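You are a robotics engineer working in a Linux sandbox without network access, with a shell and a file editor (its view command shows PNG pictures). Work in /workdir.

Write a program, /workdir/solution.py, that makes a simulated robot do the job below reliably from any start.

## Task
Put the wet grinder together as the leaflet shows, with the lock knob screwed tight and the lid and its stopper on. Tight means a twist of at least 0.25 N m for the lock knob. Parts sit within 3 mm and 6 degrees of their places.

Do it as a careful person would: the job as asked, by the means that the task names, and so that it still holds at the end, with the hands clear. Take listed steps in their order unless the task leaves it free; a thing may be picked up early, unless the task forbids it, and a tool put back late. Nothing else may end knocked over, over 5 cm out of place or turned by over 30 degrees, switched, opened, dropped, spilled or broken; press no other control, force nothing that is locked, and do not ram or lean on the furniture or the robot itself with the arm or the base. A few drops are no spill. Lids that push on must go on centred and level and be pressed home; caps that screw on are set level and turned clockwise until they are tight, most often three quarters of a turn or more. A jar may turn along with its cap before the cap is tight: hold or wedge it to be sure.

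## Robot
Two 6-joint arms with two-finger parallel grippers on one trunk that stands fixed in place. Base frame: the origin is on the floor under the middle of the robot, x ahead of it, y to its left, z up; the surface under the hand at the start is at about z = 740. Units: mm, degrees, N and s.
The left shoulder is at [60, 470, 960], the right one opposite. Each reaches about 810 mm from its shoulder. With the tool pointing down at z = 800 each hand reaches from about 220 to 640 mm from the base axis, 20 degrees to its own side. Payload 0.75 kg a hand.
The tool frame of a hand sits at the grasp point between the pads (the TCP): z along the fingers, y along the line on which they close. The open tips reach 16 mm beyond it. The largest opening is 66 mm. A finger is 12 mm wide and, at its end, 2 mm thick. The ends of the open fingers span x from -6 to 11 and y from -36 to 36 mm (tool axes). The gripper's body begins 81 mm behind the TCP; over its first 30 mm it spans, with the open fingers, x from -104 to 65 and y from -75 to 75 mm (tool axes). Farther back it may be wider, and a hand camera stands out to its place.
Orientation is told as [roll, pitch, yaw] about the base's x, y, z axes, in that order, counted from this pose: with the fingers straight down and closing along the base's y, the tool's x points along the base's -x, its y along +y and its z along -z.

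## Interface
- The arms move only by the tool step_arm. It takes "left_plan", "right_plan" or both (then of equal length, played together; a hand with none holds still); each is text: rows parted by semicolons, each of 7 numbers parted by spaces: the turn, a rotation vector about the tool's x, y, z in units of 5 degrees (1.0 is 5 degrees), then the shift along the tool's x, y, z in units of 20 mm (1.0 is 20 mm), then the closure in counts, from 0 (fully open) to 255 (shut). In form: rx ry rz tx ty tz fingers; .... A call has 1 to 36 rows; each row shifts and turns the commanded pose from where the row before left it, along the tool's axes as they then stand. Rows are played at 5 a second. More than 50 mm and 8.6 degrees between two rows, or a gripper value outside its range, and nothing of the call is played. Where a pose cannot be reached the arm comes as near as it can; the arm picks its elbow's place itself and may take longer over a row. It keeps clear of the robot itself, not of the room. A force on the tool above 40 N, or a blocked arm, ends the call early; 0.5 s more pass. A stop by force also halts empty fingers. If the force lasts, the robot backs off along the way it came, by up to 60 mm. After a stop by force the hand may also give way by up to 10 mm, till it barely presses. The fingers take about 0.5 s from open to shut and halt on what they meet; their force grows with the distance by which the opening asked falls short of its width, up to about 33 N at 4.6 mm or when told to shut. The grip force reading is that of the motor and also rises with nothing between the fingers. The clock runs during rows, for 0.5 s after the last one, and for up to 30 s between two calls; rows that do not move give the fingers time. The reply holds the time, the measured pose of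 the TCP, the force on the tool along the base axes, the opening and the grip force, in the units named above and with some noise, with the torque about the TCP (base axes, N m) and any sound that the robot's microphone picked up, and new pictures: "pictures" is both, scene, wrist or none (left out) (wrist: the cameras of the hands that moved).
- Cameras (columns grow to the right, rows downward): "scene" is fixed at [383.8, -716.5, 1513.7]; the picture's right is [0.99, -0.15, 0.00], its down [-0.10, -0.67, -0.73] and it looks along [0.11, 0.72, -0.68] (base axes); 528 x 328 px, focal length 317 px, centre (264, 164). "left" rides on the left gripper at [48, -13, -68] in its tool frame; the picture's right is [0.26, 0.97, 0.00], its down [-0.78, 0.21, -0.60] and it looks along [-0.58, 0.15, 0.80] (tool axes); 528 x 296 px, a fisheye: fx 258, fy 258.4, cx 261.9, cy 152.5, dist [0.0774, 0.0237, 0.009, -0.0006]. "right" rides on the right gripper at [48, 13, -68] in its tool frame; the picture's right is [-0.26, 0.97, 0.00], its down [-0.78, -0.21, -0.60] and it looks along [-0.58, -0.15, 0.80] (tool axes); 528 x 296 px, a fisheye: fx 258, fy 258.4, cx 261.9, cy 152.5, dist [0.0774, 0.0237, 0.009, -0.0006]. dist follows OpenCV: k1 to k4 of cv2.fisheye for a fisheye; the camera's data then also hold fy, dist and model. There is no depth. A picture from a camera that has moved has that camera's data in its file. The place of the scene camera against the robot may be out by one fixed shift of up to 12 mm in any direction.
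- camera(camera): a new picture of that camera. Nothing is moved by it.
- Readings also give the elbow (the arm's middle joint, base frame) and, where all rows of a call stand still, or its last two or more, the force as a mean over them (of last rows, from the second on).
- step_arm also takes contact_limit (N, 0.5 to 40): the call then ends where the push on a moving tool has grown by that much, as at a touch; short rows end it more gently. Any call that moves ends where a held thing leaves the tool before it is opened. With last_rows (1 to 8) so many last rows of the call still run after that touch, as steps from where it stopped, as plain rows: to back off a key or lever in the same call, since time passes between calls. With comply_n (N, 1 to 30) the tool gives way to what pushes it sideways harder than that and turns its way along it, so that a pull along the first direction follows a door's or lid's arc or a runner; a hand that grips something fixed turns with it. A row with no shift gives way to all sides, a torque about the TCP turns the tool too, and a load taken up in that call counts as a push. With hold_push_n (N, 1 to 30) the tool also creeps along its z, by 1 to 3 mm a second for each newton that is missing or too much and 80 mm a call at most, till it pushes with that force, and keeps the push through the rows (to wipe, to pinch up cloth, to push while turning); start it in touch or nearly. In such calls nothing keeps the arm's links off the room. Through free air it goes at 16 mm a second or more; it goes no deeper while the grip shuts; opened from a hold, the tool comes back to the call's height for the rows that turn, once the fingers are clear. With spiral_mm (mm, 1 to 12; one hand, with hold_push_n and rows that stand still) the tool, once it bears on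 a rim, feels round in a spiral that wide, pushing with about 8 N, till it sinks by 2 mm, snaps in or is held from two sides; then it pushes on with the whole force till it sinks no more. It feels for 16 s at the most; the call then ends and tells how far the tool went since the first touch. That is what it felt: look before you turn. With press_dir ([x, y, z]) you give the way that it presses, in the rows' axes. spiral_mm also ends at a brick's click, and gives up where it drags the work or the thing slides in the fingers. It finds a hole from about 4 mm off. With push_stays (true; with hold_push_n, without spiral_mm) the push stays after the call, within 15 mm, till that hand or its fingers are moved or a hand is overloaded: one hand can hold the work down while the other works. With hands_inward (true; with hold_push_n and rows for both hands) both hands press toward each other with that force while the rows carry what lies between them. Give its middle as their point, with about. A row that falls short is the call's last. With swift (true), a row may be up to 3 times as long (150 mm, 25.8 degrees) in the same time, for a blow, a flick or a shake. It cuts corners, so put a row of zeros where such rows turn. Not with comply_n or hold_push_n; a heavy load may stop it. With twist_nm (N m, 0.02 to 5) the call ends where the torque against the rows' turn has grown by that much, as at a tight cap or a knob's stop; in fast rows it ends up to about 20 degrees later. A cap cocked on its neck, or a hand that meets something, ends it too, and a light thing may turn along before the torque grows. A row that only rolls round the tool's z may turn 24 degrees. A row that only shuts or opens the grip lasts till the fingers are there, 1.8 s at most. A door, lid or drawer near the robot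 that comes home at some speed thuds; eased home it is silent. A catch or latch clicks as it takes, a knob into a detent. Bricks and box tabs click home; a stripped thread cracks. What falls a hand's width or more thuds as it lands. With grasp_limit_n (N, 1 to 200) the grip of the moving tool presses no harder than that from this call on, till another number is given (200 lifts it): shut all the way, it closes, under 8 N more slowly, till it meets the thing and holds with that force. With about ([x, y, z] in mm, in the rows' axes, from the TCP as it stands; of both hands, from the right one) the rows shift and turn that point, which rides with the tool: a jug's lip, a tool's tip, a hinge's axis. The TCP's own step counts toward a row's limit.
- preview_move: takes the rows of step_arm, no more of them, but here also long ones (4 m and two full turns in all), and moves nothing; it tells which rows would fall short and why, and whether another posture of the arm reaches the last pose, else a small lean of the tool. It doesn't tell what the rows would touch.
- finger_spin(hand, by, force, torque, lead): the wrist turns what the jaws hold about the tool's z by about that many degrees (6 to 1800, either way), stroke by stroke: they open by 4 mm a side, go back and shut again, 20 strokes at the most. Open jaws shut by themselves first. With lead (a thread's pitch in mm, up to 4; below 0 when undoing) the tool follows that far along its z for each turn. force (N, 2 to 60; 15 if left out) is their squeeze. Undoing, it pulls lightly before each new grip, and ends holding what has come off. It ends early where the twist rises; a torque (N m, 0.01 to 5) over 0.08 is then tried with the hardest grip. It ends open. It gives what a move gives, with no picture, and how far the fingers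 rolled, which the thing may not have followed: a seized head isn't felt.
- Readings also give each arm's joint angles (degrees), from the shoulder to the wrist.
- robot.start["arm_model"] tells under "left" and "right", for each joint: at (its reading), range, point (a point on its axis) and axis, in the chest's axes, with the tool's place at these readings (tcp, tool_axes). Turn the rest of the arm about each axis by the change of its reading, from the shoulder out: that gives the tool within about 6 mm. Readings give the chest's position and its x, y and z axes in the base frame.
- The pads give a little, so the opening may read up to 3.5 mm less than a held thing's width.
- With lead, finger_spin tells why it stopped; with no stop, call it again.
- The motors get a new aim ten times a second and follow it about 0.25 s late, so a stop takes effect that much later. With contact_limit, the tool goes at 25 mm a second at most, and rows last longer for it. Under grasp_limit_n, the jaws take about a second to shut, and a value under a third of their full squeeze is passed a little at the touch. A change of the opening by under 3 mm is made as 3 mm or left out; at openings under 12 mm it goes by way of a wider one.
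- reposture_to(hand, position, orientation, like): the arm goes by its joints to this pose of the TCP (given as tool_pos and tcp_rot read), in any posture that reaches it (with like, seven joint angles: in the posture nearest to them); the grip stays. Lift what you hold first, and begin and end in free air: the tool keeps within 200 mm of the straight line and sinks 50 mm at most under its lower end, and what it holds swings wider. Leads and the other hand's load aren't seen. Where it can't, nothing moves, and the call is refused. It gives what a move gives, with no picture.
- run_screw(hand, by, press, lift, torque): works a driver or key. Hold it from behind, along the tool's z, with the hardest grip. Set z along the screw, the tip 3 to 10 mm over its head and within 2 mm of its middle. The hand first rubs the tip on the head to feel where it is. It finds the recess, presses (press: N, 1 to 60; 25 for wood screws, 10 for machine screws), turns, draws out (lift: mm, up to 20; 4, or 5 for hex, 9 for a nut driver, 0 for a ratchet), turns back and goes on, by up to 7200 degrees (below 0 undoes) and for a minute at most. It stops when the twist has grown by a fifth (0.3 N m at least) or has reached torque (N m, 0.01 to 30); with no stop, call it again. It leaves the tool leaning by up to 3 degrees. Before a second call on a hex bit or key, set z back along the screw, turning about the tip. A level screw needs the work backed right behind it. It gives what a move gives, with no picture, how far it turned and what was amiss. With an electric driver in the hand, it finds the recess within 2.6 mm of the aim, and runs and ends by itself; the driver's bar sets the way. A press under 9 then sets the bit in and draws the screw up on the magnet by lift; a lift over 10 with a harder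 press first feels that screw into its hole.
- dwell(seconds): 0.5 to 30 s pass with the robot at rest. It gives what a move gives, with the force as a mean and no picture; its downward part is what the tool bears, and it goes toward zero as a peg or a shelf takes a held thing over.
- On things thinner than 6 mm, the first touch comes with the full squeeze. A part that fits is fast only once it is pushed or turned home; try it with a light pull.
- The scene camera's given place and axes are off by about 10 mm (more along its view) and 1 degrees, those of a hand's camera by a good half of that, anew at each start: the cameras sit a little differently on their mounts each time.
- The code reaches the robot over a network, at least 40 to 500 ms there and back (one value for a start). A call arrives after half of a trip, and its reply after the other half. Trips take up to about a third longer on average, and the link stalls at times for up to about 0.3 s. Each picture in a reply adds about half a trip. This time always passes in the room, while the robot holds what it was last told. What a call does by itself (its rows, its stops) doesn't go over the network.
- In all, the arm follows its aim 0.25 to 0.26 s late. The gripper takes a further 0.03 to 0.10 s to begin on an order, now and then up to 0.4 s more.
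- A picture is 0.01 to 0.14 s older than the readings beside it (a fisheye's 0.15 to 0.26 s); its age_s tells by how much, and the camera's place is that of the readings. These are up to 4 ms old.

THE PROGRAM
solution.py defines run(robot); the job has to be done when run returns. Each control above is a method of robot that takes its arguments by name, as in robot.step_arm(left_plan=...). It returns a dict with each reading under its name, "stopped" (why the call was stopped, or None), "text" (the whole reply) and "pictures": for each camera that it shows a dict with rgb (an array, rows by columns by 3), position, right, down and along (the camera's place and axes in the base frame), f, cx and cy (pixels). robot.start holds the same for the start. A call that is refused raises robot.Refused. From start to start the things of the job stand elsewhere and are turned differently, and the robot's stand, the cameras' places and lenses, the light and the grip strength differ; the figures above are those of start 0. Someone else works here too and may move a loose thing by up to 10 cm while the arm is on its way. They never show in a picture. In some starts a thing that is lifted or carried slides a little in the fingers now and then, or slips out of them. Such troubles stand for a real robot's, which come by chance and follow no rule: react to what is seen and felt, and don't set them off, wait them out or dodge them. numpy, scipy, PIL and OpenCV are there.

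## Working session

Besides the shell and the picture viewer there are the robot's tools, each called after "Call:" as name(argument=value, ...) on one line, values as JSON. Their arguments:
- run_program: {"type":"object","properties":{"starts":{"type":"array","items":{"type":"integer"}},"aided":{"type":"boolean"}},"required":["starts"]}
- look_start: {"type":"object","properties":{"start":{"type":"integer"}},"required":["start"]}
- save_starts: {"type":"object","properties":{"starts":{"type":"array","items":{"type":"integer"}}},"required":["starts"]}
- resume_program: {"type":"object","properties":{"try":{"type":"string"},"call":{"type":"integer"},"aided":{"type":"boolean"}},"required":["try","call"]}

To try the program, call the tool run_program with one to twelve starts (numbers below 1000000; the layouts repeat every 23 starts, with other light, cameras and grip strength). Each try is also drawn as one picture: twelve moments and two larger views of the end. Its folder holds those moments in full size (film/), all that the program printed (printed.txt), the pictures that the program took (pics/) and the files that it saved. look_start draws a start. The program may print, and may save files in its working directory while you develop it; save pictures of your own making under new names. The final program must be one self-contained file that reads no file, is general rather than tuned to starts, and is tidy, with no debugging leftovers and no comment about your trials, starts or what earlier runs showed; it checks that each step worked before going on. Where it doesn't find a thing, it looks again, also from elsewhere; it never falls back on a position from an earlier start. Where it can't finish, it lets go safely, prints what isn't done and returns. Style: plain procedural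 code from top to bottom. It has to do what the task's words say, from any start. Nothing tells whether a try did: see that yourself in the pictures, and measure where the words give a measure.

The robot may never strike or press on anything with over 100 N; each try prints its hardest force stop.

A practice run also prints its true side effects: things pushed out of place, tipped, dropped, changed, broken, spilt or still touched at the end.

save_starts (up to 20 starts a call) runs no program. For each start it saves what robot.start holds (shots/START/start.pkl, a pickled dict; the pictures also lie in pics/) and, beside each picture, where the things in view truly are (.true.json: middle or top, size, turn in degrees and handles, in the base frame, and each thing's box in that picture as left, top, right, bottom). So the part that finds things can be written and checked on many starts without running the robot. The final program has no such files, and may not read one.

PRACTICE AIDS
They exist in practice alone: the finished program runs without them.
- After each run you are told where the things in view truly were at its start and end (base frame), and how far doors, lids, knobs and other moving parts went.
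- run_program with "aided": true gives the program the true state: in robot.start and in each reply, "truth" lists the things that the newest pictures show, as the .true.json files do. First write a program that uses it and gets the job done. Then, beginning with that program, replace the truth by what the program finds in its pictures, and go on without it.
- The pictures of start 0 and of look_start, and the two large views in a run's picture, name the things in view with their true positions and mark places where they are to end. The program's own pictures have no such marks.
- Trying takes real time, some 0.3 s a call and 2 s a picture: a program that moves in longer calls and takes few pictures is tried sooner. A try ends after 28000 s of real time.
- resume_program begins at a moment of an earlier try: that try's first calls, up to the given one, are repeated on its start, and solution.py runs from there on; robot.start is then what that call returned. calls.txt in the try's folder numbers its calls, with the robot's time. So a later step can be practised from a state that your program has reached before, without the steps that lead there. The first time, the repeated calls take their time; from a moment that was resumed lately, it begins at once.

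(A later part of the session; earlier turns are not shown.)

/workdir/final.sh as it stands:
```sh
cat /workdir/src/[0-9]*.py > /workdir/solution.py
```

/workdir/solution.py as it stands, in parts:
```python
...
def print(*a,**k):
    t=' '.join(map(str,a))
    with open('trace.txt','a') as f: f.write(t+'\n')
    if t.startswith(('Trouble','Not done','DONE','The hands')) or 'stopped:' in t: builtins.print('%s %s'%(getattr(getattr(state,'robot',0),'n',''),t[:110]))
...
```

```bash
cd /workdir && cat src/35_calibration.py src/50_planning.py
```

```text
# ---------------------------------------------------------------- self-calibration

ERROR_SIZES = np.array([1.5, 1.5, 1.5, 2, 2, 3, 4, 4, 4, 1, 1, 0.4, 1.5, 1.5, 1.5, 0.4, 0.7, 0.05])


def features(view):
    gray = cv2.cvtColor(view.rgb, cv2.COLOR_RGB2GRAY)
    sift = cv2.SIFT_create(1200, contrastThreshold=0.012, enable_precise_upscale=True)
    keys, words = sift.detectAndCompute(gray, (~finger_mask(view, 12)).astype(np.uint8))
    if len(keys) < 2:
        return np.zeros((0, 3)), np.zeros((0, 128), np.float32)
    return camera_rays(view, np.array([k.pt for k in keys])), np.sqrt(words / (words.sum(1, keepdims=True) + 1e-6))


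def closest(origin_a, ray_a, origin_b, ray_b):
    """How far along two rays they pass each other."""
    base, dot = origin_b - origin_a, (ray_a * ray_b).sum(-1)
    a, b = (base * ray_a).sum(-1), (base * ray_b).sum(-1)
    return (a - dot * b) / (1 - dot ** 2 + 1e-9), (dot * a - b) / (1 - dot ** 2 + 1e-9)


def match_views(views, found, gate):
    """Pairs of rays to one point that agree with the camera poses within gate (radians)."""
    pairs = []
    for i, a in enumerate(views):
        for j, b in enumerate(views[:i]):
            (own_a, words_a), (own_b, words_b) = found[i], found[j]
            if min(len(own_a), len(own_b)) < 8 or angle(a.pose[:3, 2], b.pose[:3, 2]) > 100:
                continue
            ray_a, ray_b = own_a @ a.pose[:3, :3].T, own_b @ b.pose[:3, :3].T
            planes = unit(np.cross(b.pose[:3, 3] - a.pose[:3, 3], ray_a))
            likeness = (words_a @ words_b.T) * (np.abs(planes.astype(np.float32) @ ray_b.T.astype(np.float32)) < gate)
            rows, best = np.arange(len(own_a)), likeness.argmax(1)
            first, mutual = likeness[rows, best], likeness.argmax(0)[best] == rows
            likeness[rows, best] = 0
            far_a, far_b = closest(a.pose[:3, 3], ray_a, b.pose[:3, 3], ray_b[best])
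            good = mutual & (first > 0.88) & (1 - first < 0.55 * (1 - likeness.max(1)))
            good &= (np.minimum(far_a, far_b) > 60) & (np.maximum(far_a, far_b) < 1500)
            if good.sum() >= 6:
                pairs += [np.r_[i, j, own_a[k], own_b[best[k]], 0] for k in rows[good][:120]]
    return np.array(pairs).reshape(-1, 9)


def is_wood(rgb):
    r, g, b = np.moveaxis(np.asarray(rgb, np.float32) + 1, -1, 0)
    return (r > 1.12 * g) & (r < 2.0 * g) & (g > 1.12 * b) & (g > 40)


def match_table(views):
    """Pairs of rays to one spot of the table's grain, found by laying the pictures flat on the table."""
    x, y = np.meshgrid(np.arange(200.0, 950), np.arange(-750.0, 750), indexing="ij")
    plane = np.stack([x, y, np.full_like(x, TABLE)], -1)
    flats = []
    for view in views:
        coarse = project(view, plane[::10, ::10]).astype(np.float32)
        grid = np.stack(np.meshgrid(np.arange(x.shape[1]), np.arange(x.shape[0])), -1).astype(np.float32) / 10
        pixels = cv2.remap(coarse, grid, None, cv2.INTER_LINEAR, borderValue=(-99, -99))
        smooth = cv2.GaussianBlur(view.rgb, (0, 0), 1)
        wood = cv2.erode((is_wood(smooth) & ~finger_mask(view, 6)).astype(np.uint8), np.ones((5, 5), np.uint8))
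        usable = cv2.remap(wood, pixels, None, cv2.INTER_NEAREST)
        usable &= cv2.resize((norm(plane[::10, ::10] - view.pose[:3, 3]) < 1.7 * (view.pose[2, 3] - TABLE)).astype(np.uint8), x.shape[::-1])
        gray = np.log(cv2.remap(view.rgb[..., 1].astype(np.float32), pixels, None, cv2.INTER_CUBIC) .clip(0) + 5)
        grain = cv2.GaussianBlur(gray, (0, 0), 1.5) - cv2.GaussianBlur(gray, (0, 0), 5)
        flats.append((grain.astype(np.float16), cv2.erode(usable, np.ones((45, 45), np.uint8))[::25, ::25] > 0))
    pairs = []
    for i, a in enumerate(views):
        for j, b in enumerate(views[:i]):
            for u, v in 25 * np.argwhere(flats[i][1] & flats[j][1]):
                if min(u, v) < 26 or u > x.shape[0] - 27 or v > x.shape[1] - 27:
                    continue
                score = cv2.matchTemplate(flats[j][0][u - 26:u + 27, v - 26:v + 27].astype(np.float32),
                                          flats[i][0][u - 20:u + 21, v - 20:v + 21].astype(np.float32), cv2.TM_CCOEFF_NORMED)
                m, n = np.unravel_index(score.argmax(), score.shape)
                if score[m, n] < 0.8 or min(m, n) == 0 or max(m, n) == 12:
                    continue
                s = score[m - 1:m + 2, n - 1:n + 2]
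                curve = np.array([[s[0, 1] + s[2, 1] - 2 * s[1, 1], (s[2, 2] + s[0, 0] - s[0, 2] - s[2, 0]) / 4],
                                  [0, s[1, 0] + s[1, 2] - 2 * s[1, 1]]])
                curve[1, 0] = curve[0, 1]
                if np.linalg.eigvalsh(curve).max() > -0.002:
                    continue
                step = np.array([m - 6, n - 6]) - np.linalg.solve(curve, [s[2, 1] - s[0, 1], s[1, 2] - s[1, 0]]) / 2
                pairs.append(np.r_[i, j, unit(apply(inv(a.pose), plane[u, v])), unit(apply(inv(b.pose), plane[u, v] + np.r_[step, 0])), 1])
    return np.array(pairs).reshape(-1, 9)


def pair_misses(poses, pairs):
    """In pixels: how far paired rays miss each other, and for the table's grain how far they meet off the table."""
    a, b = poses[pairs[:, 0].astype(int)], poses[pairs[:, 1].astype(int)]
    ray_a, ray_b = np.einsum("nij,nj->ni", a[:, :3, :3], pairs[:, 2:5]), np.einsum("nij,nj->ni", b[:, :3, :3], pairs[:, 5:8])
    base = unit(b[:, :3, 3] - a[:, :3, 3])
    cross_a, cross_b = np.cross(base, ray_a), np.cross(base, ray_b)
    apart = 260 * (cross_a * ray_b).sum(1) / np.hypot(norm(cross_a), norm(cross_b))
    wood = pairs[:, 8] > 0
    spots = [p[wood, :2, 3] + r[wood, :2] * ((TABLE - p[wood, 2, 3]) / r[wood, 2])[:, None] for p, r in ((a, ray_a), (b, ray_b))]
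    return np.r_[apart[~wood], ((spots[0] - spots[1]) * [0.25, 0.5]).ravel()]


def adjust(views, pairs, scales):
    """Fits both arms' errors to the pairs; returns the share of pairs that then agree."""
    errors = np.concatenate([state.arms[hand].errors for hand in HANDS])
    prior = np.tile(0.5 / ERROR_SIZES, 2) ** 2

    def misses(values):
        return pair_misses(np.array([true_camera(v.hand, v.q, values.reshape(2, -1)[HANDS.index(v.hand)]) for v in views]), pairs)

    for k, scale in enumerate(scales):
        miss = misses(errors)
        if k % 3 == 0:
            slopes = np.array([(misses(errors + step) - miss) / 0.01 for step in np.eye(36) * 0.01]).T
        weighted = slopes.T / (1 + (miss / scale) ** 2) ** 2 / max(1.0, scale) ** 2
        errors -= np.linalg.solve(weighted @ slopes + np.diag(prior), weighted @ miss + prior * errors)
    for hand, values in zip(HANDS, errors.reshape(2, -1)):
        state.arms[hand].errors, state.arms[hand].stand = values, mounting(hand, values)
    for view in views:
        view.pose = true_camera(view.hand, view.q)
    return float((np.abs(miss) < 1).mean())


def calibrate(views):
    found = [features(view) for view in views]
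    adjust(views, match_views(views, found, 0.15), np.geomspace(25, 1.5, 12))
    pairs = match_views(views, found, 0.015)
    adjust(views, pairs, np.geomspace(3, 1, 6))
    return adjust(views, np.r_[pairs, match_table(views)], np.geomspace(3, 0.8, 9))


def find_jaws(views):
    """Measures where the open fingers truly are; they are what stays the same in all of a camera's pictures."""
    for hand in HANDS:
        own = [view for view in views if view.hand == hand]
        blank = SimpleNamespace(**vars(own[0]))
        blank.rgb = np.percentile([view.rgb for view in own], 70, axis=0).astype(np.uint8)
        jaws, share = fit("jaws", np.eye(4), [blank], (1.5, 1.5, 1, 0.2, 0.2, 0.6), hand, pivot=(0, 0, 0))
        if share > 0.45:
            state.arms[hand].jaws = state.arms[hand].jaws @ jaws


# ---------------------------------------------------------------- planning

ALL_ROUND = range(0, 360, 20)
GRIPS = {  # the pinch, its z toward the hand; directions of lean, width, depth for the fingertips, angles of lean, cost
    "post": [(shift(z=156), (-20, 0, 20), 15, 10, (30, 40, 50, 60), 0),
             (shift(z=192), (90, 270), 26, 24, (20, 25), 15)],  # with the drum on, by its hub
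    "drum": [(shift(z=54), ALL_ROUND, 26, 24, (20, 25), 0)],
    "lid": [(shift(z=80), ALL_ROUND, 48.4, 7.5, range(-10, 41, 10), 0)],
    "stopper": [(shift(z=23), ALL_ROUND, 18, 6.5, range(-30, 51, 10), 0),
                (shift(z=4) @ rx(180), ALL_ROUND, 37, 5.5, range(-30, 31, 15), 4)],
    "plate": [(shift(z=11.5), ALL_ROUND, 28, 4.8, range(-30, 51, 10), 0), (rx(180), ALL_ROUND, 61.6, 6, range(-30, 46, 15), 4)],
    "ring": [(shift(z=7), ALL_ROUND, 23.8, 5.3, range(-40, 61, 10), 0)],
    "knob": [(shift(z=16), ALL_ROUND, 38.5, 8, range(-50, 61, 10), 0),
             (shift(z=12) @ rx(180), ALL_ROUND, 38.5, 7, range(-30, 46, 15), 4)],
    "holder": [(rz(turn) @ shift(27, 0, 56), (0, 180), 28.4, 26, range(-40, 71, 10), 0) for turn in range(0, 360, 90)]
              + [(rz(turn) @ shift(26, 0, 28) @ ry(90), (0, 180), 28.4, 7, range(-45, 46, 15), 4) for turn in range(0, 360, 90)],
    "roller": [(shift(z=23), (90, 270), 50, 9, range(-40, 41, 10), 0),
               (shift(38) @ ry(90), ALL_ROUND, 17.2, 9, range(-30, 31, 15), 4)],
    "wiper": [(shift(u, 0, 62), (0, 180), 5, 62, range(-45, 46, 15), (u - 3) / 30) for u in (38, 46)]
             + [(shift(66, 0, z), (90 + 90 * side,), 5, z, side * np.arange(30, 91, 15), 1) for z in (36, 48, 60) for side in (-1, 1)]
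             + [(shift(3.8, 0, 48) @ rx(side) @ shift(z=2), (0, 180), 52, 6, range(-30, 31, 15), 4) for side in (-90, 90)],
}
ROUND = ("drum", "lid", "stopper", "plate", "ring", "knob")
FLATS = 22.5 * np.arange(-5, 6)  # a stone has 16 flats; set down on an edge it would roll out of its place
CHOCKED = 5.25  # in its chocks it lies this far from a flat
HOVER = 50.0
NEAREST = 160.0
STAND = (190.0, 845.0)  # the arms keep out of the space that is both behind this x and under this z
WALL = 660.0  # and on this side of this y


def other(hand):
    return RIGHT if hand == LEFT else LEFT


def standing(without=()):
    return [(shape_of(name), pose) for name, pose in state.poses.items() if name not in without]


def carried(hand, q):
    """The arm's bodies and the part that it holds."""
    things = arm_things(hand, q, state.arms[hand].opening)
    if hand in state.held:
        name, grasp = state.held[hand]
        things.append((shape_of(name), true_tool(hand, q) @ grasp))
    return things


def obstacles(hand):
    """What the arm must keep clear of: the things on the table, the other arm and what that holds."""
    return standing() + carried(other(hand), state.arms[other(hand)].q)


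def gap(moving, things, reach=30.0):
    """The least distance between the moving (shape, pose) bodies and the things, the table, the wall or the robot's stand."""
    points = np.concatenate([apply(pose, shape.skin) for shape, pose in moving])
    low, high = points.min(0), points.max(0)
    middles = [apply(pose, shape.middle) for shape, pose in things]
    near = [thing for thing, middle in zip(things, middles) if norm(middle - middle.clip(low, high)) < thing[0].radius + reach]
    return min(distance(near, points, reach).min(), low[2] - TABLE, WALL - high[1], (points[:, ::2] - STAND).max(1).min())


def hand_things(tool, opening):
    return [(state.shapes["palm"], tool)] + [(state.shapes["finger"], pose) for pose in finger_poses(tool, opening)]


def grips_of(name):
    """The ways to hold a part: the tool's pose in the part's frame before and after closing, the width, and a cost."""
    kind = kind_of(name)
    if kind not in state.grips:
        state.grips[kind] = []
        for pinch, azimuths, width, depth, leans, cost in GRIPS[kind]:
            for azimuth, lean, skew in product(azimuths, leans, (0, -15, 15) if kind == "holder" else (0,)):
                beyond = (depth - 5.2 * abs(np.sin(np.radians(lean)))) / max(np.cos(np.radians(lean)), 0.1)
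                pads = shift(-0.5 if kind == "knob" else -3.2, 0, min(beyond, 5 if skew else 10) - 16)
                tool, closed = (pinch @ pointing((0, 0, 0), azimuth + turn, lean) @ pads for turn in (skew, 0))
                skin = np.concatenate([apply(pose, shape.skin) for shape, pose in hand_things(tool, width + 6 + abs(skew) / 3)])
                if local_distance(shape_of(name), skin).min() > 0.5:
                    extra = (lean / (90 if kind in ("wiper", "post") else 30)) ** 2 + abs(skew) / 2
                    state.grips[kind].append(SimpleNamespace(tool=tool, closed=closed, width=width, cost=cost + extra,
                                                             up=pinch[:3, 2] @ closed[:3, :3]))
    return state.grips[kind]


def strain(hand, tools):
    """How awkward each tool pose is for the arm; infinite where it cannot be reached."""
    q = joints_for(hand, tools)
    cost = (np.maximum(0, 68 - q[..., 2]) / 22) ** 2 + (q[..., 3] / 60) ** 2 + ((q[..., 4] - 70) / 70) ** 2 + (q[..., 5] / 140) ** 4
    cost += (np.maximum(0, 34 - q[..., 2]) / 4) ** 2 + np.maximum(0, 1.5 - slack(q) / 5) ** 2
    for failed in state.tried:
        cost += 6 * (norm(tools[..., :3, 3] - failed[:3, 3]) < 25) * (np.abs(tools - failed)[..., :3, :3].max((-1, -2)) < 0.3)
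    wrist = tools[..., :3, 3] - HAND_LENGTH * tools[..., :3, 2]
    return np.where((slack(q) > 1) & (wrist[..., 0] > NEAREST + 10) & (wrist[..., 1] < WALL - 65), cost, np.inf)


def raised(poses, height):
    return poses + (shift(z=height) - np.eye(4))


def way_off(tools):
    """The way up and off a part, square to the line on which the fingers close."""
    return unit(UP - tools[..., :3, 1] * tools[..., 2:3, 1])


def backed(tools, height):
    moved = tools.copy()
    moved[..., :3, 3] += height * way_off(tools)
    return moved


def grip_costs(hand, name, poses, rise):
    """Cost of each grip at each pose of a part, if the arm can also raise it from there."""
    grips = grips_of(name)
    tools = np.array(poses)[:, None] @ np.array([grip.tool for grip in grips])
    costs = (strain(hand, tools) + strain(hand, backed(tools, rise))) / 2 + [grip.cost for grip in grips] + (tools[..., 2, 1] / 0.4) ** 2
    if kind_of(name) == "roller":
        costs += (np.maximum(0, norm((tools[..., :3, 3] - SHOULDER[hand])[..., :2]) - 590) / 12) ** 2
    if name == "knob" and hand == LEFT:
        costs[:, [angle(grip.tool[:3, 2], -UP) > 1 for grip in grips]] += 3
    smooth = np.abs(joints_for(hand, tools) - joints_for(hand, backed(tools, rise))).max(-1) < 60
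    return np.where(smooth & (np.abs(tools[..., 2, 1]) < 0.85) & (tools[..., 2, 2] < 0.2), costs, np.inf)


def crowding(hand, tool, width, things, rise):
    """Cost for coming close to things on the way down to a tool pose, and the opening to come with."""
    for spare, cost in ((24, 0), (14, 0.7), (8, 2)):
        opening = min(width + spare, FULL_OPENING)
        bodies = [arm_things(hand, joints_for(hand, backed(tool, z)), opening) for z in (0, 0.4 * rise, rise)]
        body = min(gap(arm[:2], things, 20) for arm in bodies)
        if body < 6:
            break
        tips = gap(bodies[0][2:], things, 6)
        higher = min(gap([(shape, frame(z * way_off(tool)) @ pose) for shape, pose in bodies[0][2:]], things, 6) for z in (5, 0.4 * rise, rise))
        if tips > 0.5 and higher > 2.5:
            return cost + ((20 - body) / 8) ** 2 + ((6 - higher) / 2.5) ** 2, opening
    return np.inf, FULL_OPENING


def twins_of(name, pose):
    """Poses in which a part is the same as in this one."""
    return [pose @ rz(turn) for turn in (ALL_ROUND if name in ROUND else (0, 180) if name == "holder" else (0,))]


def plan_carry(hand, name, start, goals, rise, tries=60):
    """The best grip for taking a part from start to one of the goals, with its cost, or None."""
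    things, grips = standing([name]), grips_of(name)
    costs = grip_costs(hand, name, [start], HOVER) + grip_costs(hand, name, goals, rise)
    best, known = None, {}
    for k, g in zip(*np.unravel_index(np.argsort(costs, None), costs.shape)):
        if not costs[k, g] < (best.cost if best else np.inf) or (best and tries <= 0):
            break
        if g not in known:
            known[g], tries = crowding(hand, start @ grips[g].tool, grips[g].width, things, HOVER), tries - 1
        if costs[k, g] + known[g][0] < (best.cost if best else np.inf):
            at_goal, tries = crowding(hand, goals[k] @ grips[g].tool, grips[g].width, things, rise), tries - 1
            cost = costs[k, g] + known[g][0] + at_goal[0]
            if cost < (best.cost if best else np.inf):
                best = SimpleNamespace(cost=cost, grip=grips[g], goal=goals[k], opening=known[g][1], release=at_goal[1])
    return best


def free_spots(name, hands):
    """Level, free places on the table that the hands reach, the handiest first; the plate may also lie across a roller's chocks."""
    skin, things = shape_of(name).skin, standing((name, "board", "racks", "mat"))
    foot, radius = norm(skin[skin[:, 2] < skin[:, 2].min() + 3, :2]).max() + 5, norm(skin[:, :2]).max()
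    racks = [(shape_of("racks"), state.poses["racks"])] if "racks" in state.poses else []
    level = [np.r_[apply(pose, (-71.5, y, 0))[:2], MAT + 4] for _, pose in racks for y in (9, 114) if name == "plate"]
    across = range(-230, 200, 6) if len(hands) > 1 else range(-500, 520, 12)
    for x, y in product(np.arange(max(state.table_edge + 12, STAND[0] + 35) + foot, 560, 8), across):
        heights = support(np.c_[circle(foot, 16) + (x, y), np.zeros(16)])
        if np.ptp(heights) == 0 and distance(racks, np.array([[x, y, MAT + 2]]), 99).min() > foot + 3:
            level.append(np.array([x, y, heights[0]]))
    costs = {}
    for k, spot in enumerate(level):
        far = np.array([norm((spot - SHOULDER[hand])[:2]) for hand in hands])
        free = distance(things, spot + np.outer((10, 40, 70), UP), 150).min() - radius
        if free > 14 and far.max() < 730:
            costs[k] = (np.maximum(0, far - 520) ** 2).sum() / 60 ** 2 + (max(0, 80 - free) / 30) ** 2 + (max(0, 300 - spot[0]) / 30) ** 2
    chosen = []
    for k in sorted(costs, key=costs.get):
        if all(norm(level[k] - spot) > 22 for spot in chosen):
            chosen.append(level[k])
    return chosen


def plan_relay(name, goals, rise):
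    """A place where the right hand can put a part down and the left hand can take it on to a goal."""
    start, turns = state.poses[name], range(0, 180, 15) if name == "holder" else (0,)
    if not handy_grips(RIGHT, name, [start], HOVER, 1):
        return None
    onward, fetch = grip_costs(LEFT, name, goals, rise).min(0), grip_costs(RIGHT, name, [start], HOVER)
    places = [frame(spot) @ rz(turn) for spot in free_spots(name, HANDS)[:20] for turn in turns]
    bounds = [(onward + grip_costs(LEFT, name, [place], HOVER)).min() + (fetch + grip_costs(RIGHT, name, twins_of(name, place), HOVER)).min()
              for place in places]
    best, tried = None, 0
    for k in np.argsort(bounds):
        if not bounds[k] < (best.total - 1 if best else np.inf) or tried > (12 if best else 40):
            break
        tried += 1
        second = plan_carry(LEFT, name, places[k], goals, rise, 14)
        first = second and plan_carry(RIGHT, name, start, twins_of(name, places[k]), HOVER, 30)
        if first and first.cost + second.cost < (best.total if best else np.inf):
            best = SimpleNamespace(total=first.cost + second.cost, give=first, take=None)
    return best


def handy_grips(hand, name, poses, rise, count):
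    """The best few grips for a part at one of the poses."""
    things, grips, found = standing([name]), grips_of(name), {}
    costs = grip_costs(hand, name, poses, rise)
    for rank, (k, g) in enumerate(zip(*np.unravel_index(np.argsort(costs, None), costs.shape))):
        if np.isfinite(costs[k, g]) and g not in found and len(found) < (count if rank < 90 else min(count, 12)):
            cost, opening = crowding(hand, poses[k] @ grips[g].tool, grips[g].width, things, rise)
            if np.isfinite(cost):
                found[g] = SimpleNamespace(cost=costs[k, g] + cost, grip=grips[g], goal=poses[k], opening=opening, release=opening)
    return list(found.values())


def hands_apart(*hands):
    """The least gap between two hands (tool pose, width) on one part, as the one comes and the other leaves."""
    cases = [(hand_things(tool @ shift(z=-back), min(width + 22, FULL_OPENING)), hand_things(*still))
             for (tool, width), still in (hands, hands[::-1]) for back in (0, 20, 45)]
    return min(distance(still, np.concatenate([apply(pose, shape.skin) for shape, pose in moving])).min() for moving, still in cases)


def meeting_place(name, give, take):
    """The cost and the pose of a part at which both arms can hold it by these tool poses."""
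    rest = frame(rotation=state.poses[name][:3, :3])
    turns = np.array([rz(yaw) @ ry(tilt) @ rz(spin) for yaw in range(0, 360, 20) for tilt in (0, 30, 60, 90)
                      for spin in range(0, 360 if tilt else 1, 45)])
    poses = np.concatenate([shift(x, y, z) @ turns for x in (300, 380) for y in (-110, -30) for z in (940, 1040)])
    poses = poses @ rz(-heading(rest[:3, 1])) @ rest
    costs = sum(strain(hand, poses @ tool @ shift(z=-back)) for hand, tool in ((RIGHT, give), (LEFT, take)) for back in (0, HOVER)) / 2
    costs += (angle(poses[:, :3, :3] @ rest[2, :3], UP) / (20 if toppled(rest) and kind_of(name) == "roller" else 50)) ** 2
    things = standing([name])
    for k in np.argsort(costs)[:40]:
        if np.isfinite(costs[k]):
            right, left = ([arm_things(hand, joints_for(hand, poses[k] @ tool @ shift(z=-back)), FULL_OPENING) for back in (0, HOVER)]
                           for hand, tool in ((RIGHT, give), (LEFT, take)))
            if min([gap(arm, things, 40) for arm in right + left] + [gap(right[0][:1], left[0], 40), gap(left[0][:1], right[0], 40)]) > 35:
                return costs[k], poses[k]
    return np.inf, None


def plan_handover(name, goals, rise):
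    """The right hand's grip from which the left can best take a part on to a goal, and where they meet."""
    gives = handy_grips(RIGHT, name, [state.poses[name]], HOVER, 50)
    twins = [rx(turn - CHOCKED * (name not in state.lost)) for turn in FLATS] if kind_of(name) == "roller" else [np.eye(4)]
    pairs = []
    for give, take, twin in product(gives, handy_grips(LEFT, name, goals, rise, 20), twins):
        if 55 < angle(give.grip.tool[:3, 2], (twin @ take.grip.tool)[:3, 2]) < 150:
            pairs.append((give.cost + take.cost, give, take, twin))
    best, tried = None, 0
    for cost, give, take, twin in sorted(pairs, key=lambda pair: pair[0]):
        if best and (tried > 25 or cost > best.total):
            break
        apart = hands_apart((give.grip.tool, give.grip.width), (twin @ take.grip.tool, take.grip.width))
        if apart > 5:
            more, place = meeting_place(name, give.grip.tool, twin @ take.grip.tool)
            cost, tried = cost + more + (max(0, 15 - apart) / 4) ** 2, tried + 1
            if cost < (best.total if best else np.inf):
                best = SimpleNamespace(total=cost, give=give, take=take, twin=twin, place=place)
    return best


def plan_transfer(name, goals, rise):
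    """How the right hand can best bring a part over: by way of the table, or from hand to hand."""
    relay = None if kind_of(name) in ("roller", "wiper") else plan_relay(name, goals, rise)
    handover = plan_handover(name, goals, rise) if relay is None or name == "holder" else None
    return min(filter(None, (relay, handover)), key=lambda plan: plan.total, default=None)


def plan_drag():
    """How far to draw the base toward the left arm, which cannot reach over the post from above where it stands."""
    base, shape = state.poses["base"], shape_of("base")
    outline = apply(base, np.r_[shape.skin, shape.skin[shape.skin[:, 2] < 14] * (1, 1, 0.3)])
    things = standing(("base", "post", *state.mounted))
    free, choices = distance(things, outline).min(), []
    for slant in range(-40, 21, 5):
        for length in range(0, 240, 6):
            step = -length * line_of_sight(bearing(LEFT, base[:3, 3]) - slant, 0)
            if distance(things, outline + step).min() < min(9, free - 0.5) or base[0, 3] + step[0] < state.table_edge + 140:
                break
            far = norm((base[:3, 3] + step - SHOULDER[LEFT])[:2])
            choices.append(((max(0, far - 490) / 15) ** 2 + (slant / 20) ** 2 + length / 40, step))
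    return min(choices, key=lambda choice: choice[0], default=(0, np.zeros(3)))[1]
```

```bash
cd /workdir && sed -i 's/cv2.INTER_CUBIC) .clip(0)/cv2.INTER_CUBIC).clip(0)/' src/35_calibration.py && sh final.sh && python3 -m pyflakes solution.py; python3 - <<'EOF'
import ast,re
s=open('/workdir/solution.py').read()
t=ast.parse(s)
names=[n.name for n in t.body if isinstance(n,ast.FunctionDef)]+[x.id for n in t.body if isinstance(n,ast.Assign) for tt in n.targets for x in ast.walk(tt) if isinstance(x,ast.Name)]
print([n for n in names if len(re.findall(r'\b%s\b'%n,s))<2], [n for n in set(names) if names.count(n)>1])
print(max(map(len,s.split('\n'))), sum(len(l)>140 for l in s.split('\n')), len(s.split('\n')))
print(re.findall(r'\n\n\n\n+',s)[:3], repr(s[-80:]))
EOF
```

```text
['run'] []
152 5 2344
[] 'p)\n        except Trouble:\n            print("The hands could not be cleared.")\n'
python3.13: No module named pyflakes
```

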